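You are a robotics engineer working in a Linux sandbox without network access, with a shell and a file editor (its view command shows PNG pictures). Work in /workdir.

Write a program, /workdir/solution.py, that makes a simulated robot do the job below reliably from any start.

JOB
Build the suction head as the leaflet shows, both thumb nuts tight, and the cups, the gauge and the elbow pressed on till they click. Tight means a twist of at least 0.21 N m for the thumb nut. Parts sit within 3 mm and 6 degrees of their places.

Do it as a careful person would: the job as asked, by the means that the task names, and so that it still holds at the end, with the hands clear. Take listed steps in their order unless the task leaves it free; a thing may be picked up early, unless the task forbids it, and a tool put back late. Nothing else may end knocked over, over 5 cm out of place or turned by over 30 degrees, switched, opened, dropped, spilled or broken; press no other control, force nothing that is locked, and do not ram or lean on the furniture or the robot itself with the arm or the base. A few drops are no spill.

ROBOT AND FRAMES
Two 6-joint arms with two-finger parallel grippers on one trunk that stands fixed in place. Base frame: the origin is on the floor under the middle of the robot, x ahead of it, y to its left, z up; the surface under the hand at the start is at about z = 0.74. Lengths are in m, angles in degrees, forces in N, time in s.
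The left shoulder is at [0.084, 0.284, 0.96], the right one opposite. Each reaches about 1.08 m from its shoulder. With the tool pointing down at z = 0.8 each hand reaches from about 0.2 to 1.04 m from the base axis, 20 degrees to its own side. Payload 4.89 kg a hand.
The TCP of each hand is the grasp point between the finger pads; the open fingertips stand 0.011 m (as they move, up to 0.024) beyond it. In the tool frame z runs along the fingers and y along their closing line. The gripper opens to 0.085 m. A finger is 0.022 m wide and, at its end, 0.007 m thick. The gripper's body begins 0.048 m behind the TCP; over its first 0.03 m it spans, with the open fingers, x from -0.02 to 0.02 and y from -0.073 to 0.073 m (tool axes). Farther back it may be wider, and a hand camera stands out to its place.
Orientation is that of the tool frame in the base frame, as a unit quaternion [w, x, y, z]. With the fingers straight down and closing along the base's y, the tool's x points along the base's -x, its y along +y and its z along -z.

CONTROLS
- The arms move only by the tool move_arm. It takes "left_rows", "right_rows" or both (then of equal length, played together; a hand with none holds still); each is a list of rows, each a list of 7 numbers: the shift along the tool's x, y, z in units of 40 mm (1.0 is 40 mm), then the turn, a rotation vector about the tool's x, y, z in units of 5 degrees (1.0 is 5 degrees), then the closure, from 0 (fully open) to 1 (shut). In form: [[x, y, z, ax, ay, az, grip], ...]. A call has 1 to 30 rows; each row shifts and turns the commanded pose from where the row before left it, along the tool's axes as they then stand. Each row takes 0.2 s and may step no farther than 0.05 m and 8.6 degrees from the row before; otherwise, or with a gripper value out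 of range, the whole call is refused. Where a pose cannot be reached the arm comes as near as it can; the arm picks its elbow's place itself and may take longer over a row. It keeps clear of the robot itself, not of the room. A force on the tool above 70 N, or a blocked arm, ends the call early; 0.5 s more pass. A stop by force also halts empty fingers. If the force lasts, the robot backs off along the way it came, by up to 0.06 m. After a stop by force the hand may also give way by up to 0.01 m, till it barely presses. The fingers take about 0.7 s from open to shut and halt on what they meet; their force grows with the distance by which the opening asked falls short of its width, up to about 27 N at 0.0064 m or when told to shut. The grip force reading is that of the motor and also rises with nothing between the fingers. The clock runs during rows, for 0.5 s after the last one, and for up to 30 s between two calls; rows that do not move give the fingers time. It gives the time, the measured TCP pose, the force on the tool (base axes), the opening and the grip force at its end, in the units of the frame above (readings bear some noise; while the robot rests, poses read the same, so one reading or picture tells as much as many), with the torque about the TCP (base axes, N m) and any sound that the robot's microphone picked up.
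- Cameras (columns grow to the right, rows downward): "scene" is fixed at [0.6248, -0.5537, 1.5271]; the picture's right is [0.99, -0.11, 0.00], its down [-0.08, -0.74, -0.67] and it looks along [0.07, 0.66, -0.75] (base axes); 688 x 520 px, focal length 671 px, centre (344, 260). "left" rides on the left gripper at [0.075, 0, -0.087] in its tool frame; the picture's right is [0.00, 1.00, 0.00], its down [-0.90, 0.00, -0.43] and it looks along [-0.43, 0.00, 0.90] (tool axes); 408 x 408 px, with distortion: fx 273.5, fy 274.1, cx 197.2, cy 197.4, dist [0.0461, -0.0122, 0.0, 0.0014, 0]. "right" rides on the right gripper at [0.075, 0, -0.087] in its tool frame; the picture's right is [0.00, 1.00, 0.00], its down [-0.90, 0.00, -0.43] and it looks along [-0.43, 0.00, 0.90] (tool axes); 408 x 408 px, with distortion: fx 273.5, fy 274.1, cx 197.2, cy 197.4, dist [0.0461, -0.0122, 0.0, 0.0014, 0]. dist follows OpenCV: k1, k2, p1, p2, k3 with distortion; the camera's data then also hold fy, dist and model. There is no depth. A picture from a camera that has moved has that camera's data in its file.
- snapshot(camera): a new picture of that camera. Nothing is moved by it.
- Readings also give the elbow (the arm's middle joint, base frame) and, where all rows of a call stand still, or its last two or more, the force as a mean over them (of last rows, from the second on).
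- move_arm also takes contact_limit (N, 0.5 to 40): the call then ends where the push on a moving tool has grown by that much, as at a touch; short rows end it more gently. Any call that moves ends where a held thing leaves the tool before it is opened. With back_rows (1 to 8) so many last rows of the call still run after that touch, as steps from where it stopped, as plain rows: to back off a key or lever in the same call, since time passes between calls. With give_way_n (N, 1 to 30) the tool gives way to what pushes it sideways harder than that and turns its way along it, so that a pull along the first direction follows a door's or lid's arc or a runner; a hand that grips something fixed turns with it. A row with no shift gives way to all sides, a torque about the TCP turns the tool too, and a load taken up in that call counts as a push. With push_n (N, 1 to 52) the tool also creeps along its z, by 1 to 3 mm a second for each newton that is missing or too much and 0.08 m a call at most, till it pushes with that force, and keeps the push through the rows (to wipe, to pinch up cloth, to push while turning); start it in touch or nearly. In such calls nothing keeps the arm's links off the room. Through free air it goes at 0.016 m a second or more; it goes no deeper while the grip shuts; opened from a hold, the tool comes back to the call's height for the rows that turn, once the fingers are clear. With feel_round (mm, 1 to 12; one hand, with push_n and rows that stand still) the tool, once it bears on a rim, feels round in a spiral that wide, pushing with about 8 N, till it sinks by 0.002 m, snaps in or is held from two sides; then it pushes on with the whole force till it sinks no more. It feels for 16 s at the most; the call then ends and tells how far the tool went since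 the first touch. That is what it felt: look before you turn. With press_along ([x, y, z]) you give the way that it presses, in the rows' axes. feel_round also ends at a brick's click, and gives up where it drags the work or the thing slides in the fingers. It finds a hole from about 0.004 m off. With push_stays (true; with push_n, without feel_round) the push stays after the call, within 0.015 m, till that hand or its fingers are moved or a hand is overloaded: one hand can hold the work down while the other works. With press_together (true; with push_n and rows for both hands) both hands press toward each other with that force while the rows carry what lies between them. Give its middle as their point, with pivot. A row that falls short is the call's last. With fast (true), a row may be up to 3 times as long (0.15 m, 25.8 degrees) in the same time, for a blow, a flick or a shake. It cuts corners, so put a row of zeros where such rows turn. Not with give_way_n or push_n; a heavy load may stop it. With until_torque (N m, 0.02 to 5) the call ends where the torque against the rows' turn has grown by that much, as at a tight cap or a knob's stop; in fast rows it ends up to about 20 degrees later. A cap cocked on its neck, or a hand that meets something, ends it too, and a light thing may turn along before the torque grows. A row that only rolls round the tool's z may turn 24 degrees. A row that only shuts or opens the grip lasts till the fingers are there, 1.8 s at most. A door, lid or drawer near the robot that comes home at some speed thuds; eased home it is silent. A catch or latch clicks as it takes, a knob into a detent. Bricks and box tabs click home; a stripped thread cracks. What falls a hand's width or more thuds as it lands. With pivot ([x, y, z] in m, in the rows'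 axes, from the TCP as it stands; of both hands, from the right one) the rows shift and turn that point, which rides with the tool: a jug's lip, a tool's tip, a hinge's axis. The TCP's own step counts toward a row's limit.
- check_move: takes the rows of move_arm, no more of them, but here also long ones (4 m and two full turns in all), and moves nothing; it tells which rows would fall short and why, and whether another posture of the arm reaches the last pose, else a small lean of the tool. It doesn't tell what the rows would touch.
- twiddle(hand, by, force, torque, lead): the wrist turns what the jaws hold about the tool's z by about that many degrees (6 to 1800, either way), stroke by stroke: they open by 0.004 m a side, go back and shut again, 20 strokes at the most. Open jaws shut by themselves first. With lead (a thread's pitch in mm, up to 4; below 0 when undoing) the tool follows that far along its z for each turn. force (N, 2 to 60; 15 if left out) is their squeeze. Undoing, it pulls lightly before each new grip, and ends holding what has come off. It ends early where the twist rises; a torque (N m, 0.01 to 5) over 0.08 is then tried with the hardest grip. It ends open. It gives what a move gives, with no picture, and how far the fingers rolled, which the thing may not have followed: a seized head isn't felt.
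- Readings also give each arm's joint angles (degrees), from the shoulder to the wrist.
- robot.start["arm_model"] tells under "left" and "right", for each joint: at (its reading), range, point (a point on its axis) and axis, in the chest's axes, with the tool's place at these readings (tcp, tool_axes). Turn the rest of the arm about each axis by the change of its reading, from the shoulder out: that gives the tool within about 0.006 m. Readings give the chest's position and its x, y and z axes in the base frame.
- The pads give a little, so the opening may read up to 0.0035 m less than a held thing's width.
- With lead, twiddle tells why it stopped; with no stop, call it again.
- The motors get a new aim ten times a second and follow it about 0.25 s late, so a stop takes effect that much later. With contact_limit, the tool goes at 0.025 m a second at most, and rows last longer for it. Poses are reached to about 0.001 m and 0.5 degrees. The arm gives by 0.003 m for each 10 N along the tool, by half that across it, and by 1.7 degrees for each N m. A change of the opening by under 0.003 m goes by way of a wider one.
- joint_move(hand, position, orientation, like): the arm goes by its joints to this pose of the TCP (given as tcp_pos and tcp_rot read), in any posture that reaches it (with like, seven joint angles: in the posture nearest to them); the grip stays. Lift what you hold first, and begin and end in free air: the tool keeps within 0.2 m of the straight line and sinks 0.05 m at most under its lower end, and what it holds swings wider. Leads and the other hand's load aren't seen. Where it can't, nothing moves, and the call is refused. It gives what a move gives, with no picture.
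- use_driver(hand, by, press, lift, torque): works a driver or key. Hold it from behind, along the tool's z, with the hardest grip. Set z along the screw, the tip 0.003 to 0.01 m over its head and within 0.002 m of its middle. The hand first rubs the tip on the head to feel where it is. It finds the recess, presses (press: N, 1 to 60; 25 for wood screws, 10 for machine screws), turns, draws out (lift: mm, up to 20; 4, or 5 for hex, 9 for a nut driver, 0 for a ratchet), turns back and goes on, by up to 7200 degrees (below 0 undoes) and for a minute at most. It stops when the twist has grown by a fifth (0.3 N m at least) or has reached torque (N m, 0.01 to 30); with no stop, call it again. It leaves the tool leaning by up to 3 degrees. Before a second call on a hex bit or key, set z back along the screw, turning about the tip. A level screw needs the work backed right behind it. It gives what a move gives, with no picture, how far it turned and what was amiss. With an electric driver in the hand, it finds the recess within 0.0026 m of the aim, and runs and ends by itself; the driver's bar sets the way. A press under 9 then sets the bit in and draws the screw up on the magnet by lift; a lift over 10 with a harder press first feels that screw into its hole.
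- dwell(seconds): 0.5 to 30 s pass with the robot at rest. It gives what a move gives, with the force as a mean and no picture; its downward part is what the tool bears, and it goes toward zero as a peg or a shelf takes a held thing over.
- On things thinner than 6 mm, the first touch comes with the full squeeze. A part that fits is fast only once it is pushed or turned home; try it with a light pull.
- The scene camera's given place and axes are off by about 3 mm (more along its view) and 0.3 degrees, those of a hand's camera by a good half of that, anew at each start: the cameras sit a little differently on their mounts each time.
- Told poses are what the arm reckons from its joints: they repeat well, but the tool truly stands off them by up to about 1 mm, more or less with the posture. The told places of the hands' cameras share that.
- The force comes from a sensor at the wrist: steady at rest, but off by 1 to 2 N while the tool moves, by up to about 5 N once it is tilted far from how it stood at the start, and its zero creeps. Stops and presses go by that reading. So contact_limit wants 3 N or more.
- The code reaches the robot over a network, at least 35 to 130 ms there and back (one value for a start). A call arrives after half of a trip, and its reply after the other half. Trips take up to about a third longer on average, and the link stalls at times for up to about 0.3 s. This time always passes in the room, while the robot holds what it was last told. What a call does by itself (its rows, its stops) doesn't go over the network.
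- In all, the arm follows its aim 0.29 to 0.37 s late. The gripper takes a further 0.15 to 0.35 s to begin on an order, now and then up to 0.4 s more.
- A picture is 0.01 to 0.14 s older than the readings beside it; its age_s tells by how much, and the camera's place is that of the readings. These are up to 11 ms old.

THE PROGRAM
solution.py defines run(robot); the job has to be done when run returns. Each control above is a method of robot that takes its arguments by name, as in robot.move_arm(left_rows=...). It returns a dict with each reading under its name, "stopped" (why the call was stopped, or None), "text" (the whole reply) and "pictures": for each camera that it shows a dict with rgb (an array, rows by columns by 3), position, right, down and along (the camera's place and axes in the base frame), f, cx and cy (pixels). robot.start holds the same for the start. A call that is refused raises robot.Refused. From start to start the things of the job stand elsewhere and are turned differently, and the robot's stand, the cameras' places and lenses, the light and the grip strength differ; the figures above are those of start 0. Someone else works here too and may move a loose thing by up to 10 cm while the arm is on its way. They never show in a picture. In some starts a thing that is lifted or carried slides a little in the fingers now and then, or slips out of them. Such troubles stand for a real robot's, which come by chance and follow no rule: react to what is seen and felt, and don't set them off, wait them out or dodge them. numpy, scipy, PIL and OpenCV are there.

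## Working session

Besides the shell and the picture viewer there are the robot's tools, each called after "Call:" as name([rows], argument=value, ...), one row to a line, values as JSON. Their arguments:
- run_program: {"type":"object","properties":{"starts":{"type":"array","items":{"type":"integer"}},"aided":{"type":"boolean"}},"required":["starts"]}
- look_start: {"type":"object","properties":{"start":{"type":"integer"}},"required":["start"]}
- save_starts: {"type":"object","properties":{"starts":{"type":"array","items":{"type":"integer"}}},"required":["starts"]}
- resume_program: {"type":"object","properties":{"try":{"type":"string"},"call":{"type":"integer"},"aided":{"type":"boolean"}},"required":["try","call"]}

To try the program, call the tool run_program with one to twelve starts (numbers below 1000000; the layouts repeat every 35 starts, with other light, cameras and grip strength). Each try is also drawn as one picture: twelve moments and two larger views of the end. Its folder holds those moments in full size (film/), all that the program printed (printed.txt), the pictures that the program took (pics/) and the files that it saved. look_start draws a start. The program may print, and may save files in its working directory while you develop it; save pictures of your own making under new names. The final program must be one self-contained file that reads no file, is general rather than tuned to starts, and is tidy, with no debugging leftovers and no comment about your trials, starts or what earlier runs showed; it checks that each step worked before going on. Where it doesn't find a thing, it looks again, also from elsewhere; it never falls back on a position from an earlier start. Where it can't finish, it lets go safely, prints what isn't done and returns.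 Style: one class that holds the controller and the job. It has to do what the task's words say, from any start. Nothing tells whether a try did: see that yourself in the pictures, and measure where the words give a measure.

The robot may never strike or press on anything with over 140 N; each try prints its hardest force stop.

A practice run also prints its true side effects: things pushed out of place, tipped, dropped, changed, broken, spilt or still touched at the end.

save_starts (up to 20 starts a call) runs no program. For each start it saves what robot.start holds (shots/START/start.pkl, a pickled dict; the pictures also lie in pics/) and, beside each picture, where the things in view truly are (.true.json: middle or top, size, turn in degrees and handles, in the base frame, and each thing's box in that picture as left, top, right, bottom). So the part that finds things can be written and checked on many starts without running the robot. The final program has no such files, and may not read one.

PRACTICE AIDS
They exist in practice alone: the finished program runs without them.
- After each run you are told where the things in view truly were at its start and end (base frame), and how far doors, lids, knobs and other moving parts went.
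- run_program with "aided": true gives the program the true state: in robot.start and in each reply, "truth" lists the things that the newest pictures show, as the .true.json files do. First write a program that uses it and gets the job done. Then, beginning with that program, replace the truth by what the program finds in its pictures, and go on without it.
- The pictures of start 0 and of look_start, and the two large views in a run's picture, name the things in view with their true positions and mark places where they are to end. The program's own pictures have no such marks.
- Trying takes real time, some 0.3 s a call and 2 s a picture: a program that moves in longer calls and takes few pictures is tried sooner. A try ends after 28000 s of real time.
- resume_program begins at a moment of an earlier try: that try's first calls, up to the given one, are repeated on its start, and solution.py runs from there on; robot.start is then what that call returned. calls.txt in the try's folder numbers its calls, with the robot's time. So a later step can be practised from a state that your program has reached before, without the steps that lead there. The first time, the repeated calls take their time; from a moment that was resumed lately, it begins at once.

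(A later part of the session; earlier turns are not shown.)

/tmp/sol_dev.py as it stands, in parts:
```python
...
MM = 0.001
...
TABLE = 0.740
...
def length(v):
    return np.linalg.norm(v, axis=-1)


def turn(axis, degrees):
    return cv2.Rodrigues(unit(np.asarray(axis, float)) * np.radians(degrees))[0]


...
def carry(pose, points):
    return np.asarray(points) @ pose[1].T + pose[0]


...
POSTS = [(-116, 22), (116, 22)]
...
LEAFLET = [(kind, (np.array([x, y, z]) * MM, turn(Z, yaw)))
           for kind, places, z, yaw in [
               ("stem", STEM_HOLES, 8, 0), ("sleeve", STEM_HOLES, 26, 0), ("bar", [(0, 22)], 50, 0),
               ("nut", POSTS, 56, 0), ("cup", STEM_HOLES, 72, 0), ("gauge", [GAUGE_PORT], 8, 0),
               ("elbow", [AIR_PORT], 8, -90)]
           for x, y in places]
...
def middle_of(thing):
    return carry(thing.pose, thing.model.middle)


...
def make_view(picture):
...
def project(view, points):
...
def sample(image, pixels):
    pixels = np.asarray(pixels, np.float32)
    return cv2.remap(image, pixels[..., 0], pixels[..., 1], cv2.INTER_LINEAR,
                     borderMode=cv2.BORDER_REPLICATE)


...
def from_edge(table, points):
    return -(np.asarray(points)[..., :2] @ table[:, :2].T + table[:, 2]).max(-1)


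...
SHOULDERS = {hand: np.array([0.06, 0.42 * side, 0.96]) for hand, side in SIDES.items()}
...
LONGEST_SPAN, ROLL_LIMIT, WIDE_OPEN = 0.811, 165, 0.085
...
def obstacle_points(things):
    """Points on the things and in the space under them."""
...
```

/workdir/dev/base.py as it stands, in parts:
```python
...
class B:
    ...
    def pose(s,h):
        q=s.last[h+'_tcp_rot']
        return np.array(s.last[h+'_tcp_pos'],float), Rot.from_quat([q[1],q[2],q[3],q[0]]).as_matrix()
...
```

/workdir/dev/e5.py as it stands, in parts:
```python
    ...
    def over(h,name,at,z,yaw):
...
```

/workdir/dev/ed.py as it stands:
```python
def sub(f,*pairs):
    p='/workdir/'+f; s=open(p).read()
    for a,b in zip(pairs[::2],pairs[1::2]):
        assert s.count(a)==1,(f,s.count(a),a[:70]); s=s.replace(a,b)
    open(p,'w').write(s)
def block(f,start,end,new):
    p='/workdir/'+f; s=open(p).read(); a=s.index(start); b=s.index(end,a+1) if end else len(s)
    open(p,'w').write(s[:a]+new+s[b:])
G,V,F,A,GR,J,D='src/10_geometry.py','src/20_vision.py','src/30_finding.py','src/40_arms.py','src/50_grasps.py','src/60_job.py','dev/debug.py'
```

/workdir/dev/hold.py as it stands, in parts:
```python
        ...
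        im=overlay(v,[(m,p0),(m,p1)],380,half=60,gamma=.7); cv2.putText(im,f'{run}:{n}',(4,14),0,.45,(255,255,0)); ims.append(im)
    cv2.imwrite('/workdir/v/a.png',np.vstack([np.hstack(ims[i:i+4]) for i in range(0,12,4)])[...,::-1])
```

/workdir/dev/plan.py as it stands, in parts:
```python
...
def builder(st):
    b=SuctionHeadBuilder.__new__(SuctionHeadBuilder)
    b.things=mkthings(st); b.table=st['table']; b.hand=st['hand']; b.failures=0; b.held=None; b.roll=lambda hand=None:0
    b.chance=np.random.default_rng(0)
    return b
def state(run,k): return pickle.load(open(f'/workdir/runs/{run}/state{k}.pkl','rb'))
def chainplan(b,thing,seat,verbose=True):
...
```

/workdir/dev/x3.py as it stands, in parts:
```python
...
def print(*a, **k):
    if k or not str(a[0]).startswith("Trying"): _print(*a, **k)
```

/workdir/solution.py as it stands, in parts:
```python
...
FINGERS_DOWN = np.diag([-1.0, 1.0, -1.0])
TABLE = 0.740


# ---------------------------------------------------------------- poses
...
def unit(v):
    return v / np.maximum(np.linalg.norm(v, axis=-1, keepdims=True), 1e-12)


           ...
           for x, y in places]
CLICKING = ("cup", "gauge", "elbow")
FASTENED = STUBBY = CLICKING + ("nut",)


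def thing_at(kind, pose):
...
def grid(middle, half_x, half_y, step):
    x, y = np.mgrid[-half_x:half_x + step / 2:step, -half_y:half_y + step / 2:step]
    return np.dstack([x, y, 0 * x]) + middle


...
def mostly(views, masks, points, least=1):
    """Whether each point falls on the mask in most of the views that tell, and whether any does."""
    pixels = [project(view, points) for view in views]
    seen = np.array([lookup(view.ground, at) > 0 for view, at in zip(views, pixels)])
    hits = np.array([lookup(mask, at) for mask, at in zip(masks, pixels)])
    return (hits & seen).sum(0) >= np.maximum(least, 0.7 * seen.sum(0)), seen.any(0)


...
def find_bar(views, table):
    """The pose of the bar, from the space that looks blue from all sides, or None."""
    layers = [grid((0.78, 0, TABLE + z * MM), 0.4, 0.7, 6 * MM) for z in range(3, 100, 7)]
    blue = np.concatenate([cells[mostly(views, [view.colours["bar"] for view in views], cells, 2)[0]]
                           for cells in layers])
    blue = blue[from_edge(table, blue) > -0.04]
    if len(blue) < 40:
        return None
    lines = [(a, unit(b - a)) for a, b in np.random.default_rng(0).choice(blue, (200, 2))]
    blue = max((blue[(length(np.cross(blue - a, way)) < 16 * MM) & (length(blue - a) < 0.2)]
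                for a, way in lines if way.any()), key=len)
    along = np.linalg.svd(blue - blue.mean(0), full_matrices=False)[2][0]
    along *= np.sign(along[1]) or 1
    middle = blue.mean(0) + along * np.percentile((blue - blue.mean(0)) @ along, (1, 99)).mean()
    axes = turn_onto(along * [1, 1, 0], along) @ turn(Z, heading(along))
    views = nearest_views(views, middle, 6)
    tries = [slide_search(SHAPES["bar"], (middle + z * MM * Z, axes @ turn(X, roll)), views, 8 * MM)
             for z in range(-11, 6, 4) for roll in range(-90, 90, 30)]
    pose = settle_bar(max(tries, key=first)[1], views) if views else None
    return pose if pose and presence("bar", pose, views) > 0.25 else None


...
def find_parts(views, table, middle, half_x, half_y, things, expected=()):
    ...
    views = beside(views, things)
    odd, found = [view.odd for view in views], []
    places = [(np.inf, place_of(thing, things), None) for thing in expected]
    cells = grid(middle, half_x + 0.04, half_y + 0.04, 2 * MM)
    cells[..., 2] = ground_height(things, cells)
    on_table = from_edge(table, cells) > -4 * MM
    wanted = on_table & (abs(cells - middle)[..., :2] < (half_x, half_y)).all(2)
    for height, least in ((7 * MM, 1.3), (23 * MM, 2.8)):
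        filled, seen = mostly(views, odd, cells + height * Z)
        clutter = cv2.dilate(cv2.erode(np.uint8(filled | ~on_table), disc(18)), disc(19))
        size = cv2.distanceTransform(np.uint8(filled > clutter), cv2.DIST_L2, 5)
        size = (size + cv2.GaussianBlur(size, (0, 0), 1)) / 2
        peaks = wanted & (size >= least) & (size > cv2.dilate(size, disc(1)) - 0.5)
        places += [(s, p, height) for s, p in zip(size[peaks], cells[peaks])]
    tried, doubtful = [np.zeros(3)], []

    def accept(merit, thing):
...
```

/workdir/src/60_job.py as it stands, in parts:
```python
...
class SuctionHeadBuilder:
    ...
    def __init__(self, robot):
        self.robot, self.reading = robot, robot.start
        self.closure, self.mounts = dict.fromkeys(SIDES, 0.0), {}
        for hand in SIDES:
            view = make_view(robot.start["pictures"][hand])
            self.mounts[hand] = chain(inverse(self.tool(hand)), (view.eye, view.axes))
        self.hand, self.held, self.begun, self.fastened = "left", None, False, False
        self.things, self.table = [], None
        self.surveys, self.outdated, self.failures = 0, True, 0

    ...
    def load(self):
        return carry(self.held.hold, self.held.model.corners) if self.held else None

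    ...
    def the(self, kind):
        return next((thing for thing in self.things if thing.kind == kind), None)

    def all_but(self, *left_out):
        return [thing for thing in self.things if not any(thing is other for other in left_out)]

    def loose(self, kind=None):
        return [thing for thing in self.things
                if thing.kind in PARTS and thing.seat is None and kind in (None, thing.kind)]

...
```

```bash
cd /workdir && cat src/40_arms.py src/50_grasps.py; cat dev/mk.py
```

```text
# ---------------------------------------------------------------- the arms

SIDES = {"left": 1, "right": -1}
SHOULDERS = {hand: np.array([0.06, 0.42 * side, 0.96]) for hand, side in SIDES.items()}
UPPER_ARM, FOREARM, WRIST_ASIDE, WRIST_LINK, WRIST_TO_TCP = 0.425, 0.392, 0.134, 0.1, 0.242
LONGEST_SPAN, ROLL_LIMIT, WIDE_OPEN = 0.811, 165, 0.085
CAMERA = np.array([0.075, 0, -0.087])


def wrist_of(hand, position, pointing):
    """The wrist's middle, the direction of the link before it, and the normal of the arm's plane."""
    wrist = position - WRIST_TO_TCP * pointing
    x, y, _ = wrist - SHOULDERS[hand]
    swing = np.arctan2(y, x) + SIDES[hand] * np.arcsin(min(1, WRIST_ASIDE / np.hypot(x, y)))
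    normal = np.array([-np.sin(swing), np.cos(swing), 0])
    return wrist, unit(np.cross(pointing, normal)), normal


def tool_pose(hand, position, pointing, roll):
    x = turn(pointing, roll) @ -wrist_of(hand, position, pointing)[1]
    return position, np.array([x, np.cross(pointing, x), pointing]).T


def posture(hand, tool):
    """The reach to spare, the roll of the last joint, and points along wrist and forearm."""
    wrist, outward, normal = wrist_of(hand, tool[0], tool[1][:, 2])
    bend = wrist - WRIST_LINK * outward
    end = bend + SIDES[hand] * WRIST_ASIDE * normal
    span = length(end - SHOULDERS[hand])
    inward = (SHOULDERS[hand] - end) / span
    rise = np.arccos(min(1, (span ** 2 + FOREARM ** 2 - UPPER_ARM ** 2) / (2 * span * FOREARM)))
    to_elbow = turn(normal, np.degrees(rise)) @ inward
    return Record(spare=LONGEST_SPAN - span, roll=-heading(-outward @ tool[1]), inward=inward,
                  links=np.array([wrist, bend, (bend + end) / 2, end, end + 0.1 * to_elbow,
                                  end + 0.2 * to_elbow]))


def reaches(hand, tool, rise=0.0, margin=0.0):
    """Whether the hand gets to this pose and to the one so much above it."""
    low = posture(hand, tool)
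    return abs(low.roll) < ROLL_LIMIT and margin < low.spare < 0.6 and (
        rise == 0 or posture(hand, shifted(tool, rise * Z)).spare > margin)


def in_reach(hand, tool):
    """The pose, drawn toward the shoulder if it lies beyond the arm's reach."""
    arm = posture(hand, tool)
    return shifted(tool, max(0, -arm.spare) * arm.inward * [1.1, 1.1, 0])


def way_between(hand, start, goal, pace=1.0):
    """Poses, a row apart, from one pose to another with the last joint inside its range."""
    rolls = posture(hand, start).roll, posture(hand, goal).roll

    def pose_at(share):
        return in_reach(hand, tool_pose(hand, start[0] + share * (goal[0] - start[0]),
                                        unit(start[1][:, 2] + share * (goal[1][:, 2] - start[1][:, 2])),
                                        rolls[0] + share * (rolls[1] - rolls[0])))

    count = 1
    while count < 200:
        way = [pose_at(k / count) for k in range(1, count)] + [goal]
        excess = max(max(length(b[0] - a[0]) / 0.045, length(turn_vector(a[1].T @ b[1])) / 8)
                     for a, b in zip([start] + way, way)) / pace
        if excess < 1 and abs(rolls[1] - rolls[0]) < 20 * count:
            return way
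        count = max(count + 1, int(count * excess))
    raise RuntimeError("the arm has no smooth way to its pose")


def obstacle_points(things):
    """Points on the things and in the space under them."""
    points = np.concatenate([carry(thing.pose, thing.model.cloud) for thing in things] + [np.zeros((1, 3))])
    points = np.concatenate([points - k * 12 * MM * Z for k in range(5)])
    points = points[points[:, 2] > TABLE + MM]
    points = points[np.argsort(-points[:, 2])]
    cells = (points / [2 * MM, 2 * MM, 6 * MM]).round() @ [1e8, 1e4, 1]
    return points[np.unique(cells, return_index=True)[1]]


def clearance(hand, tool, gap, points, load=None):
    """The least room (at most 30 mm) that hand, load and arm leave to the table and the points."""
    boxes = hand_blocks(gap) * MM
    boxes[4:] += [[-2 * MM], [2 * MM]]
    if load is not None:
        boxes = np.r_[boxes, [[load.min(0), load.max(0)]]]
    lowest = (boxes * tool[1][2]).min(1).sum(1) + tool[0][2]
    if lowest.min() < TABLE + 0.9 * MM:
        return lowest.min() - TABLE - 0.9 * MM
    points = points[points[:, 2] > lowest.min() - 0.9 * MM]
    links = posture(hand, tool).links
    high = points[points[:, 2] > links[:, 2].min() - 0.1][::3]
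    room = min(links[:, 2].min() - TABLE, length(high[:, None] - links).min(initial=1)) - 0.07
    local = carry(inverse(tool), points)
    local = local[((local > boxes[:, 0].min(0) - 0.03) & (local < boxes[:, 1].max(0) + 0.03)).all(1), None]
    return np.maximum(boxes[:, 0] - local, local - boxes[:, 1]).max(2).min(initial=min(room, 0.03))


def viewpoint(hand, point, spot, roll, gap, points, load=None):
    """A free pose near this roll in which the point lies at the spot, or beyond it on its ray."""
    outward = unit((point - SHOULDERS[hand]) * [1, 1, 0])
    options = itertools.product((0, 10, 20, 30, 40, 50), range(-180, 180, 20), (1, 1.2, 1.45, 1.8, 2.3))
    for lean, spin, farther in sorted(options, key=lambda o: o[0] + 0.4 * abs(o[1]) + 70 * o[2]):
        pointing = turn(np.cross(outward, Z), lean) @ -Z
        axes = tool_pose(hand, point, pointing, roll + spin)[1]
        tool = point - axes @ (CAMERA + farther * (np.array(spot) - CAMERA)), axes
        if reaches(hand, tool) and clearance(hand, tool, gap, points, load) > 16 * MM:
            return tool
    return None


# ---------------------------------------------------------------- grasps

def lean_of(axes):
    return angle(axes[:, 2], -Z)


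def tilt_of(pose):
    return angle(pose[1][:, 2], Z)


def same_looking(kind):
    """The turns about its own axis that leave a part as it was."""
    return [turn(Z, spin) for spin in range(0, 360, {"elbow": 360, "bar": 180}.get(kind, 15))]


@lru_cache(maxsize=None)
def grips(kind):
    """Each way to close on a part: the tool's axes and the point between the pads, in its frame.

    aside and depth tell where the middle of the fingertips should be, seen from that point.
    """
    part, height, found = PARTS[kind], SHAPES[kind].corners[:, 2].max() / MM, []

    def add(axes, x, band, width, depth, cost):
        for aside in (0,) if kind == "bar" else (0, -6, 6):
            found.append(Record(axes=axes, point=np.array([x, 0, np.mean(band)]) * MM, band=band,
                                width=width * MM, aside=aside * MM, depth=depth * MM,
                                cost=cost + abs(aside) / 8))

    if kind == "elbow":
        sides = [(0, 0, 0, 15), (180, 0, 0, 15), (90, 0, 6.8, 28.5), (270, 0, 6.8, 28.5)]
    elif kind == "bar":
        sides = [(0, cant, x, 24) for cant in range(-15, 16, 3) for x in (-102, -55, -30, 0, 30, 55, 102)]
    else:
        sides = [(0, 0, 0, {"stem": 8, "sleeve": 16, "nut": 28, "cup": 28, "gauge": 40}[kind])]
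    for (spin, cant, x, usual), pitch in itertools.product(sides, range(-180, 180, 5)):
        band, width = BELLOWS if kind == "cup" and abs(pitch) > 110 else (part.band, usual)
        add(turn(Z, spin) @ turn(X, cant) @ FINGERS_DOWN @ turn(Y, pitch), x, band, width,
            np.mean(band) - part.tip, (cant / 7) ** 2 + (x / 55) ** 2)
    for (band, width), pitch in itertools.product(STEM_ENDS * (kind == "stem"), range(-180, 180, 10)):
        add(FINGERS_DOWN @ turn(Y, pitch), 0, band, width, 5, 2)
    for spin in {"bar": [], "elbow": range(0, 360, 10)}.get(kind, [0]):
        for end in (90, -90):
            add(turn(Z, spin) @ turn(X, end), 0, (0, height), height, 6, 1)
    return found


def tool_on_part(grip, floors):
    """The tool's pose in the part's frame that gives the pads the most of the part's band.

    floors are pairs (up, height) that the fingertips must keep above. Gives (contact 0..1, pose).
    """
    aside, depth = np.mgrid[-16:16.1:1, -4:16:0.5].reshape(2, -1, 1) * MM
    tips = grip.point + aside * grip.axes[:, 0] + depth * grip.axes[:, 2]
    band = grip.point * [1, 1, 0] + np.linspace(*grip.band, 19)[:, None] * MM * Z
    local = (band - tips[:, None]) @ grip.axes
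    within = np.minimum(11 * MM - abs(local[..., 0]), -local[..., 2]) / MM
    contact = np.minimum(1, within.clip(0, 1).mean(1) * max(1.1, np.ptp(grip.band) / 14))
    for up, height in floors:
        corner = abs(up @ grip.axes) @ [11 * MM, grip.width / 2 + 12 * MM, 0]
        contact[tips @ up - corner < height] = 0
    best = np.argmax(contact - 10 * abs(aside[:, 0] - grip.aside) - 8 * abs(depth[:, 0] - grip.depth))
    return contact[best], (tips[best] - fingertip(grip.width) * grip.axes[:, 2], grip.axes)


def tightness(room):
    return np.inf if room < 0.5 * MM else 2 * max(0, 1 - room / (9 * MM)) ** 2


def best_placing(hand, hold, width, target, points, roll, margin=0):
    """The easiest of the target's poses for a part held like this: (cost, pose)."""
    options, best = [], (np.inf, None)
    for cost, pose in target.poses:
        tool = chain(pose, inverse(hold))
        lean = lean_of(tool[1])
        if lean < target.lean + 3 and reaches(hand, tool, target.slide + 20 * MM, margin):
            options.append((cost + target.care * (lean / 30) ** 2
                            + abs(posture(hand, tool).roll - roll) / 1000, pose, tool))
    for cost, pose, tool in sorted(options, key=first):
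        if cost > best[0] - 0.05:
            break
        cost += tightness(clearance(hand, tool, width + 8 * MM, points) + 1.5 * MM - margin / 2)
        if cost < best[0] and target.leads_on(pose):
            best = cost, pose
    return best


def best_grasp(thing, ground, target, points, rolls, doubt):
    """The easiest grasp with which either hand gets the thing to the target, or None."""
    position, axes = thing.pose
    if thing.kind not in ("elbow", "bar") and 3 < tilt_of(thing.pose) < 177:
        axes = turn(Z, heading(axes[:, 2])) @ turn(Y, tilt_of(thing.pose))
    ups = np.unique([pose[1][2].round(3) for _, pose in target.poses], axis=0)
    poses = [(position, axes @ spin) for spin in same_looking(thing.kind)]
    options, placings, best = [], {}, Record(cost=np.inf)
    for grip, up in itertools.product(grips(thing.kind), ups):
        end_lean = angle(-grip.axes[:, 2], up)
        for pose in poses if end_lean < target.lean + 1 else ():
            rough = chain(pose, (grip.point - 15 * MM * grip.axes[:, 2], grip.axes))
            for hand in SIDES if lean_of(rough[1]) < 61 else ():
                arm = posture(hand, rough)
                if arm.spare > -0.01:
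                    cost = (grip.cost + (lean_of(rough[1]) / 30) ** 2 + abs(arm.roll - rolls[hand]) / 1000
                            + doubt * np.random.rand())
                    options.append((cost + target.care * (end_lean / 30) ** 2, cost, hand, pose, grip, up))
    for least, cost, hand, pose, grip, up in sorted(options, key=first):
        if least > best.cost - 0.05:
            break
        end_floor = (PARTS[thing.kind].lowest * MM if target.board
                     else (thing.model.corners @ up).min() + 2 * MM)
        contact, on_part = tool_on_part(grip, [(pose[1][2], ground + 1.5 * MM - position[2]), (up, end_floor)])
        tool = chain(pose, on_part)
        if contact < (0.45 if target.board else 0.3) or not reaches(hand, tool, 0.05):
            continue
        key = hand, id(grip), on_part[0].tobytes()
        if key not in placings:
            placings[key] = best_placing(hand, inverse(on_part), grip.width, target, points, 0, 3 * MM)[0]
        cost += placings[key] + 3 * (1 - contact)
        for slack, risk in ((7 * MM, 0), (4 * MM, 0.5), (2.5 * MM, 2)) if cost < best.cost else ():
            total = cost + risk + tightness(min(
                clearance(hand, tool, grip.width + extra, points) for extra in (0, 2 * slack)))
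            if total < best.cost:
                best = Record(cost=total, hand=hand, tool=tool, pose=pose, grip=grip,
                              opening=min(WIDE_OPEN, grip.width + 2 * slack), lean=angle(-grip.axes[:, 2], up))
    return best if best.cost < np.inf else None


def best_drag(thing, points, table, doubt):
    """How shut fingers best slide a part away from the points: (hand, pose on its top, level way)."""
    cloud, tree = carry(thing.pose, thing.model.cloud), cKDTree(points)
    top = cloud[cloud[:, 2] > cloud[:, 2].max() - 1.5 * MM].mean(0)

    def freedom(way):
        rooms = [min(tree.query(cloud + share * way)[0].min(), from_edge(table, cloud + 2 * way).min()) / share
                 for share in (0.25, 0.5, 1)]
        return np.minimum(rooms, 0.04).mean() + doubt * MM * np.random.rand()

    ways = sorted((0.03 * turn(Z, yaw) @ X for yaw in range(0, 360, 20)), key=freedom, reverse=True)
    for way, lean, ahead, roll, hand in itertools.product(
            ways[:8], (0, 15, 30), (0, 0.1, 0.2), range(-90, 91, 15), SIDES):
        pointing = turn(np.cross(top - SHOULDERS[hand], Z), lean) @ -Z
        axes = tool_pose(hand, top, pointing, roll)[1]
        corner = np.clip(-10 * axes[2], -1, 1) * [9 * MM, 6 * MM, 0] + fingertip(0) * Z
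        tool = top + ahead * way - axes @ corner, axes
        if all(reaches(hand, pose, 0.05) and clearance(hand, pose, 2 * MM, points) > MM
               for pose in (shifted(tool, share * way) for share in (0, 0.5, 1))):
            return hand, tool, way
    raise RuntimeError(f"the fingers can't get at the {thing.kind}")


def free_spots(points, table, count=3):
    """Bare places on the table that both hands reach, the best first."""
    cells = grid((0.64, 0, TABLE), 0.2, 0.3, 0.01).reshape(-1, 3)
    room = np.minimum(cKDTree(points[:, :2]).query(cells[:, :2])[0], from_edge(table, cells) - 0.035)
    farthest = np.max([length((cells - shoulder)[:, :2]) for shoulder in SHOULDERS.values()], axis=0)
    merit = (np.minimum(room, 0.08) + 3 * np.minimum(room, 0.035) - np.maximum(farthest - 0.85, 0)
             - 0.05 * length(cells - cells.mean(0)))
    spots = []
    for _ in range(count):
        spots.append(cells[merit.argmax()])
        merit[(length(cells - spots[-1]) < 0.06) | (room < 0.035)] -= 1
    return np.array(spots)
"""python dev/mk.py [final] [stop=N] [only=[..]] [from=RUN:STEP] [add=file]"""
import sys,glob,pickle
src=''.join(open(f).read() for f in sorted(glob.glob('/workdir/src/*.py')))
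if 'final' not in sys.argv:
    D={};add=''
    for a in sys.argv[1:]:
        k,v=a.split('=',1)
        if k=='from':
            r,st=v.split(':')
            if st[0]=='v':
                f=open(f'/workdir/runs/{r}/views.pkl','rb'); D['state']=pickle.dumps([pickle.load(f) for _ in range(int(st[1:])+1)][-1]['state']); D.setdefault('step',0)
            else: D['state']=open(f'/workdir/runs/{r}/state{st}.pkl','rb').read(); D['step']=int(st)
            print('resume at call',pickle.loads(D['state'])['call'])
        elif k=='add': add+='\n'+open(v).read()
        else: D[k]=eval(v)
    src+=f'\nDEV={D!r}\n'+open('/workdir/dev/debug.py').read()+add
compile(src,'s','exec'); open('/workdir/solution.py','w').write(src); print(len(src.splitlines()),'lines')
```

```bash
cd /workdir && cat dev/plan.py; ls shots | wc -l; ls shots/0 shots/0/pics; python - <<'EOF'
import json,glob,numpy as np
rows={}
for s in range(35):
    seen={}
    for f in glob.glob(f'/workdir/shots/{s}/pics/*.true.json'):
        d=json.load(open(f)); d=d if isinstance(d,list) else d.get('things',d)
        for t in d:
            p=t.get('middle') or t.get('top'); seen[(t['name'] if 'name' in t else t.get('what'),tuple(p))]=t
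    for (n,p),t in seen.items(): rows.setdefault(n,[]).append((s,)+p)
for n,r in rows.items():
    r=np.array(r); print(n,len(r),'x',np.sort(r[:,1])[[0,1,-3,-2,-1]] if len(r)>4 else r[:,1],'y',np.sort(r[:,2])[[0,1,-2,-1]] if len(r)>4 else r[:,2])
EOF
```

```text
exec(open('/workdir/dev/lib.py').read())
def builder(st):
    b=SuctionHeadBuilder.__new__(SuctionHeadBuilder)
    b.things=mkthings(st); b.table=st['table']; b.hand=st['hand']; b.failures=0; b.held=None; b.roll=lambda hand=None:0
    b.chance=np.random.default_rng(0)
    return b
def state(run,k): return pickle.load(open(f'/workdir/runs/{run}/state{k}.pkl','rb'))
def chainplan(b,thing,seat,verbose=True):
    out=[]
    for n in range(6):
        t0=time.time(); g,tg=b.next_move(thing,seat)
        if g is None: out.append(f'NONE({time.time()-t0:.0f}s)'); break
        hold=chain(inverse(g.tool),g.pose)
        c,pose=best_placing(g.hand,hold,g.grip.width,tg,obstacle_points(b.all_but(thing)),0)
        out.append(f"{g.hand[0]} c{g.cost:.1f} {lean_of(g.tool[1]):.0f}>{g.lean:.0f} {'seat' if tg.seat else 'rack' if tg.board else 'table'}/{tilt_of(pose):.0f} ({time.time()-t0:.0f}s)")
        b.last=(g,tg,pose)
        if tg.seat: break
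        if 60<tilt_of(pose)<120 and thing.kind!='elbow':
            tl=min(PARTS[thing.kind].tilts,key=lambda t:abs(t-tilt_of(pose)))
            ax=turn(Z,heading(pose[1][:,2]))@turn(Y,tl); pose=np.r_[pose[0][:2],TABLE-(thing.model.corners@ax[2]).min()],ax
        thing.pose=pose
    return ' | '.join(out)
35
shots/0:
pics
start.pkl

shots/0/pics:
000_left.json
000_left.png
000_left.true.json
000_right.json
000_right.png
000_right.true.json
000_scene.json
000_scene.png
000_scene.true.jsonTraceback (most recent call last):
  File "<stdin>", line 8, in <module>
TypeError: 'NoneType' object is not iterable
```

```bash
cd /workdir && head -c 500 shots/0/pics/000_scene.true.json; echo; cat > dev/spread.py <<'EOF'
exec(open('/workdir/dev/plan.py').read())
import glob,re
L={}
for f in sorted(glob.glob('/workdir/runs/0[12]*/state1.pkl')):
    r=f.split('/')[-2]
    if r[:3] in('016','018','021','022','026'): L[int(r.split('start')[1])%35]=r
if __name__=='__main__':
  rows={}
  for k,r in sorted(L.items()):
    b=builder(state(r,1))
    for t in b.things:
        if not t.seat: rows.setdefault(t.kind,[]).append((k,*middle_of(t)[:2],min(length((middle_of(t)-s)[:2]) for s in SHOULDERS.values())))
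    m=b.the('manifold').pose
    for x,y in POSTS:
        p=carry(m,np.array([x,y,0])*MM); rows.setdefault('post',[]).append((k,*p[:2],min(length((p-s)[:2]) for s in SHOULDERS.values())))
  print(len(L))
  for n,r in rows.items():
    r=np.array(r); o=np.argsort(-r[:,3])[:4]
    print(n,len(r),'x',np.sort(r[:,1])[[0,1,-2,-1]].round(2),'y',np.sort(r[:,2])[[0,1,-2,-1]].round(2),'reach',[(int(r[i,0]),round(r[i,3],3)) for i in o],'near',r[:,3].min().round(2))
EOF
OMP_NUM_THREADS=1 python dev/spread.py
```

```text
{"time_s": 0.0, "things": [{"name": "vacuum manifold", "centre": [0.792, 0.132, 0.774], "size": [0.264, 0.084, 0.069], "yaw": -86.0, "tilt": 0, "foot_top_z": [0.74, 0.809], "box": [358, 176, 449, 331]}, {"name": "brass stem", "centre": [0.712, 0.378, 0.783], "size": [0.016, 0.016, 0.074], "yaw": -92.0, "tilt": 0, "foot_top_z": [0.746, 0.82], "box": [330, 126, 339, 157]}, {"name": "nylon sleeve", "centre": [0.704, 0.178, 0.752], "size": [0.016, 0.016, 0.024], "yaw": 164.0, "tilt": 0, "foot_top_z"
35
wall 31 x [0.65 0.65 0.65 0.65] y [0.67 0.68 0.88 0.88] reach [(32, 0.747), (24, 0.747), (27, 0.747), (0, 0.746)] near 0.64
leaflet 35 x [0.97 0.99 1.17 1.18] y [-0.15 -0.15  0.19  0.21] reach [(22, 1.176), (10, 1.162), (2, 1.132), (9, 1.123)] near 0.94
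plate 35 x [0.66 0.66 0.86 0.89] y [-0.43 -0.38 -0.18 -0.14] reach [(8, 0.864), (10, 0.821), (22, 0.772), (1, 0.762)] near 0.6
rack 35 x [0.63 0.63 0.86 0.89] y [0.12 0.13 0.38 0.42] reach [(4, 0.861), (10, 0.807), (8, 0.789), (23, 0.788)] near 0.59
manifold 35 x [0.59 0.6  0.85 0.89] y [-0.11 -0.1   0.12  0.13] reach [(8, 0.904), (18, 0.862), (10, 0.856), (22, 0.845)] near 0.62
bar 35 x [0.79 0.8  0.97 0.99] y [-0.16 -0.13  0.12  0.13] reach [(18, 0.983), (8, 0.979), (22, 0.976), (10, 0.974)] near 0.8
rest 35 x [0.79 0.8  0.97 0.99] y [-0.16 -0.13  0.12  0.13] reach [(18, 0.983), (8, 0.979), (22, 0.976), (10, 0.974)] near 0.8
sleeve 140 x [0.53 0.54 1.02 1.04] y [-0.52 -0.51  0.2   0.21] reach [(8, 1.046), (9, 1.04), (22, 1.021), (10, 0.969)] near 0.53
cup 140 x [0.5  0.51 1.04 1.05] y [-0.55 -0.51  0.12  0.14] reach [(18, 0.991), (4, 0.981), (7, 0.972), (1, 0.964)] near 0.44
gauge 36 x [0.51 0.53 0.97 1.11] y [0.02 0.04 0.46 0.68] reach [(21, 1.078), (9, 0.956), (1, 0.929), (6, 0.926)] near 0.48
nut 69 x [0.54 0.55 0.97 0.98] y [-0.54 -0.5   0.    0.03] reach [(2, 0.963), (19, 0.947), (3, 0.93), (0, 0.929)] near 0.49
elbow 35 x [0.52 0.52 0.97 1.  ] y [-0.17 -0.04  0.43  0.43] reach [(28, 0.999), (4, 0.97), (20, 0.933), (34, 0.918)] near 0.51
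stem 105 x [0.57 0.57 0.88 0.9 ] y [0.09 0.11 0.44 0.47] reach [(4, 0.876), (4, 0.847), (23, 0.805), (8, 0.804)] near 0.53
post 70 x [0.51 0.54 0.91 0.92] y [-0.22 -0.22  0.22  0.25] reach [(8, 0.928), (8, 0.894), (22, 0.891), (10, 0.883)] near 0.55
```

```bash
cd /workdir && cat > dev/short.py <<'EOF'
__name__='x'
exec(open('/workdir/dev/spread.py').read())
LONGEST_SPAN-=float(sys.argv[1])*MM
for k in map(int,sys.argv[2:]):
    r=L[k]
    for n,(kind,seat) in enumerate(LEAFLET):
        b=builder(state(r,n)); place=carry(b.the('manifold').pose,seat[0])
        ts=sorted(b.loose(kind),key=lambda t:length(middle_of(t)-place))
        if not ts: continue
        out=chainplan(b,ts[0],seat)
        if 'NONE' in out or out.count('|')>2 or kind in('bar','nut'): print(k,n,kind,out,flush=True)
EOF
(OMP_NUM_THREADS=1 timeout 550 python dev/short.py 30 8 18 22 10 > /tmp/a.txt 2>&1 &  OMP_NUM_THREADS=1 timeout 550 python dev/short.py 30 4 9 21 28 2 > /tmp/b.txt 2>&1; wait); cat /tmp/a.txt /tmp/b.txt | cut -c1-200
```

```text
Traceback (most recent call last):
  File "/workdir/dev/short.py", line 7, in <module>
    b=builder(state(r,n)); place=carry(b.the('manifold').pose,seat[0])
                                       ^^^^^^^^^^^^^^^^^^^^^^
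AttributeError: 'NoneType' object has no attribute 'pose'
Traceback (most recent call last):
  File "/workdir/dev/short.py", line 7, in <module>
    b=builder(state(r,n)); place=carry(b.the('manifold').pose,seat[0])
                                       ^^^^^^^^^^^^^^^^^^^^^^
AttributeError: 'NoneType' object has no attribute 'pose'
```

```bash
cd /workdir && sed -i 's/for n,(kind,seat) in enumerate(LEAFLET):/for n,(kind,seat) in list(enumerate(LEAFLET))[1:]:/' dev/short.py; (OMP_NUM_THREADS=1 timeout 550 python dev/short.py 30 8 18 22 10 > /tmp/a.txt 2>&1 &  OMP_NUM_THREADS=1 timeout 550 python dev/short.py 30 4 9 21 28 2 > /tmp/b.txt 2>&1; wait); cat /tmp/a.txt /tmp/b.txt | cut -c1-200
```

```text
8 8 bar l c9.7 23>23 seat/0 (1s)
8 9 nut r c0.8 15>15 table/0 (2s) | l c0.1 5>5 seat/0 (0s)
8 10 nut r c1.0 15>15 seat/0 (0s)
18 8 bar r c6.4 19>19 seat/0 (0s)
18 9 nut l c0.0 0>0 seat/0 (0s)
18 10 nut r c0.0 0>0 seat/0 (0s)
22 8 bar l c6.8 19>19 seat/0 (1s)
22 9 nut r c0.0 0>0 table/0 (1s) | l c0.0 0>0 seat/0 (0s)
22 10 nut r c0.1 5>5 seat/0 (0s)
10 8 bar l c7.8 23>23 seat/0 (1s)
10 9 nut l c0.4 5>5 seat/0 (0s)
10 10 nut r c0.1 5>5 seat/0 (0s)
4 8 bar r c6.3 13>13 seat/0 (1s)
4 9 nut r c0.2 5>5 seat/0 (0s)
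4 10 nut r c0.0 0>0 seat/0 (0s)
9 8 bar r c3.4 13>13 seat/0 (1s)
9 9 nut r c0.1 0>0 seat/0 (0s)
9 10 nut r c0.1 5>5 seat/0 (0s)
21 8 bar r c0.1 0>0 seat/0 (0s)
21 9 nut l c0.0 0>0 seat/0 (0s)
21 10 nut r c0.0 0>0 seat/0 (0s)
28 8 bar r c2.6 9>9 seat/0 (0s)
28 9 nut r c0.0 0>0 seat/0 (0s)
28 10 nut r c0.0 0>0 seat/0 (0s)
28 16 elbow NONE(0s)
2 8 bar l c1.2 10>10 seat/0 (0s)
2 9 nut l c0.0 0>0 seat/0 (0s)
2 10 nut r c0.9 20>20 table/0 (0s) | r c0.0 0>0 seat/0 (0s)
```

```bash
cd /workdir && cat > dev/rnd.py <<'EOF'
__name__='x'
exec(open('/workdir/dev/spread.py').read())
kind,step,N,lo,hi=sys.argv[1],int(sys.argv[2]),int(sys.argv[3]),float(sys.argv[4]),float(sys.argv[5])
atts={'elbow':[turn(X,90),turn(X,-90)],'gauge':[EYE],'cup':[EYE,turn(Y,180),turn(Y,67)],'sleeve':[EYE,turn(Y,90)],'nut':[EYE]}[kind]
rng=np.random.default_rng(1); bad=0
for n in range(N):
    k=rng.integers(35); b=builder(state(L[k],step)); t=b.loose(kind)[0]; P=obstacle_points(b.all_but(t)); tree=cKDTree(P[:,:2])
    for _ in range(3000):
        p=np.r_[rng.uniform(.5,1.15),rng.uniform(-.55,.55),TABLE]; d=min(length((p-s)[:2]) for s in SHOULDERS.values())
        if lo<d<hi and from_edge(b.table,p)>.05 and tree.query(p[:2])[0]>.035 and p[0]<b.the('leaflet').pose[0][0]+.03: break
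    else: continue
    a=rng.integers(len(atts)); yaw=rng.uniform(0,360); ax=turn(Z,yaw)@atts[a]
    t.pose=p-ax@t.model.middle*[1,1,0]-(t.model.corners@ax[2]).min()*Z,ax
    out=chainplan(b,t,LEAFLET[step][1])
    if 'NONE' in out or out.count('|')>3: bad+=1; print(n,k,p[:2].round(3),'d%.3f'%d,'room %.0f'%(tree.query(p[:2])[0]/MM),'att',a,'yaw %.0f'%yaw,out,flush=True)
print(kind,'bad',bad,'of',N)
EOF
(OMP_NUM_THREADS=1 timeout 550 python dev/rnd.py elbow 16 60 .92 1.05 > /tmp/a.txt 2>&1 &  (OMP_NUM_THREADS=1 timeout 250 python dev/rnd.py cup 11 40 .92 1.05;  OMP_NUM_THREADS=1 timeout 150 python dev/rnd.py nut 9 30 .92 1.05; OMP_NUM_THREADS=1 timeout 150 python dev/rnd.py sleeve 4 30 .92 1.06 ) > /tmp/b.txt 2>&1; wait); cat /tmp/a.txt /tmp/b.txt | cut -c1-200
```

```text
28 9 [1.079 0.266] d1.031 room 198 att 1 yaw 214 NONE(0s)
Traceback (most recent call last):
  File "/workdir/dev/rnd.py", line 7, in <module>
    k=rng.integers(35); b=builder(state(L[k],step)); t=b.loose(kind)[0]; P=obstacle_points(b.all_but(t)); tree=cKDTree(P[:,:2])
                                                       ~~~~~~~~~~~~~^^^
IndexError: list index out of range
cup bad 0 of 40
nut bad 0 of 30
28 9 [1.079 0.266] d1.031 room 199 att 1 yaw 214 NONE(1s)
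sleeve bad 1 of 30
```

```bash
cd /workdir && cat > dev/leaf.py <<'EOF'
__name__='x'
exec(open('/workdir/dev/spread.py').read())
ims=[]
for k in range(35):
    st=pickle.load(open(f'/workdir/shots/{k}/start.pkl','rb')); pose=builder(state(L[k],1)).the('leaflet').pose
    u,v=np.meshgrid(np.linspace(-212,212,270),np.linspace(1,0,190))
    P=carry(pose,np.dstack([u,135*v,267*v])*MM)
    vw=make_view(st['pictures']['scene']); im=sample(vw.rgb,project(vw,P))
    im=(im/np.percentile(im,90,axis=(0,1))*240).clip(0,255).astype(np.uint8).copy(); cv2.putText(im,str(k),(3,185),0,.5,(255,0,0)); ims.append(im)
ims.append(ims[0]*0)
cv2.imwrite('/workdir/v/a.png',np.vstack([np.hstack(ims[i:i+6]) for i in range(0,36,6)])[...,::-1])
EOF
OMP_NUM_THREADS=1 python dev/leaf.py
```

```text
(no output)
```

View /workdir/v/a.png

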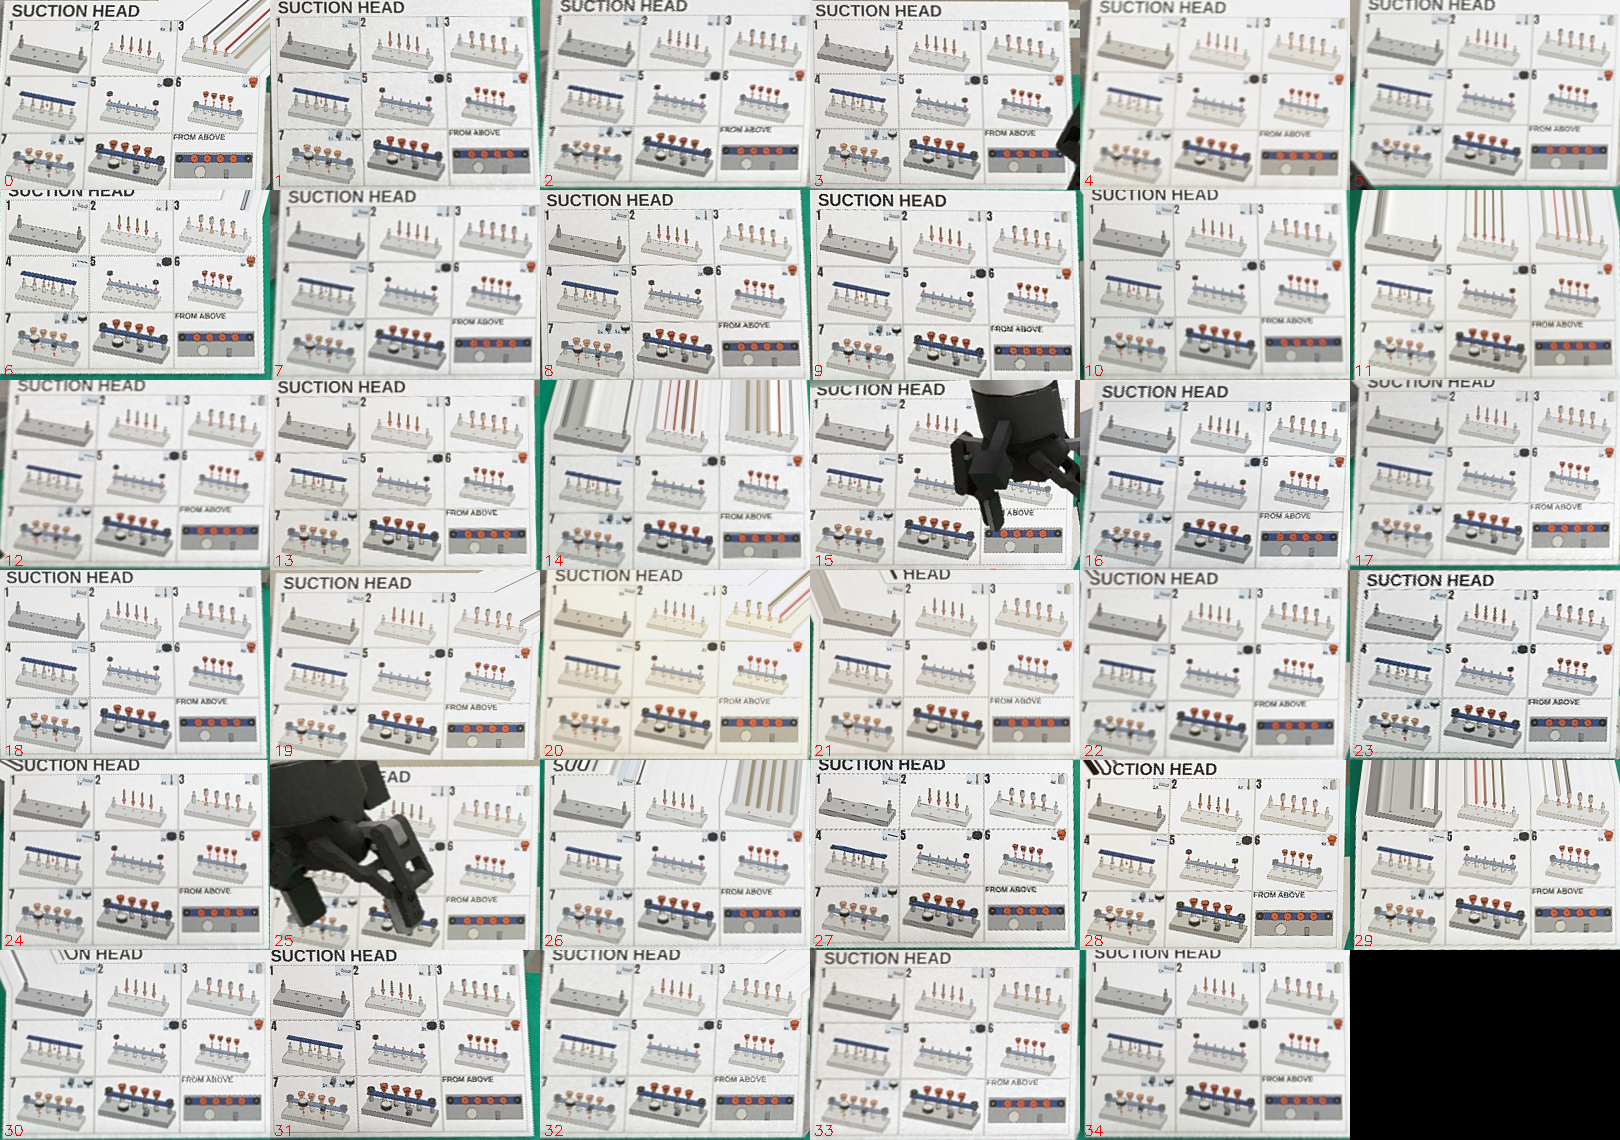

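```bash
cd /workdir && cat > /tmp/e.py <<'EOF'
exec(open('/workdir/dev/ed.py').read())
sub(G,'''CLICKING = ("cup", "gauge", "elbow")
FASTENED = STUBBY = CLICKING + ("nut",)
''','''CLICKING = ("cup", "gauge", "elbow")
FASTENED = CLICKING + ("nut",)
STUBBY = ("nut", "cup", "gauge", "elbow")  # these can tip between the pads
''',
'''TABLE = 0.740
''','''TABLE = 0.740
CHANCE = np.random.default_rng(0)
''')
sub(F,'np.random.default_rng(0).choice(blue','CHANCE.choice(blue',
'filled, seen = mostly(views, odd, cells + height * Z)','filled, _ = mostly(views, odd, cells + height * Z)')
sub(GR,'doubt * np.random.rand())','doubt * CHANCE.random())',
'''    """The easiest grasp with which either hand gets the thing to the target, or None."""''',
'''    """The easiest grasp with which either hand gets the thing to the target, or None.

    doubt blurs the costs, so that a grasp that has failed is not chosen over and over.
    """''',
'return np.minimum(rooms, 0.04).mean() + doubt * MM * np.random.rand()','return np.minimum(rooms, 0.04).mean() + 0.1 * inward @ way + doubt * MM * CHANCE.random()',
'''1.5 * MM].mean(0)
''','''1.5 * MM].mean(0)
    inward = unit(WORK_AREA - top)
''',
'ways[:8], (0, 15, 30), (0','ways[:8], (0, 15, 30, 45), (0',
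'grid((0.64, 0, TABLE), 0.2','grid(WORK_AREA, 0.2',
'''- grasps

''','''- grasps

WORK_AREA = np.array([0.64, 0, TABLE])  # the middle of what both hands reach with ease


''',
'''        end_floor = (''','''        end_floor = (''')
EOF
python /tmp/e.py; python dev/mk.py final; awk 'length>120{print FILENAME":"FNR": "length}' src/*.py; python -m pyflakes solution.py 2>&1 | head; python -m pycodestyle --max-line-length=120 solution.py 2>&1 | head -5; python - <<'EOF'
import ast,re
s=open('/workdir/solution.py').read(); t=ast.parse(s)
names=[n.name for n in ast.walk(t) if isinstance(n,(ast.FunctionDef,ast.ClassDef))]+[x.id for n in t.body if isinstance(n,ast.Assign) for tg in n.targets for x in ast.walk(tg) if isinstance(x,ast.Name)]
print('unused',[n for n in names if len(re.findall(r'\b'+n+r'\b',s))<2])
for f in ast.walk(t):
    if isinstance(f,ast.FunctionDef):
        st={x.id for x in ast.walk(f) if isinstance(x,ast.Name) and isinstance(x.ctx,ast.Store)}|{a.arg for a in f.args.args}
        ld={x.id for x in ast.walk(f) if isinstance(x,ast.Name) and isinstance(x.ctx,ast.Load)}
        if st-ld-{'_','self'}: print(f.name,st-ld-{'_','self'})
print(re.findall(r'\S\n\n# -----.*',s), len(re.findall(r'\n\n\n\n',s)))
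EOF
echo 'LONGEST_SPAN -= DEV.get("short", 30) * MM' > dev/x6.py; python dev/mk.py add=dev/x6.py
```

```text
1756 lines
src/60_job.py:358: 122
python3.13: No module named pyflakes
python3.13: No module named pycodestyle
unused ['run', '__init__']
[] 0
1853 lines
```

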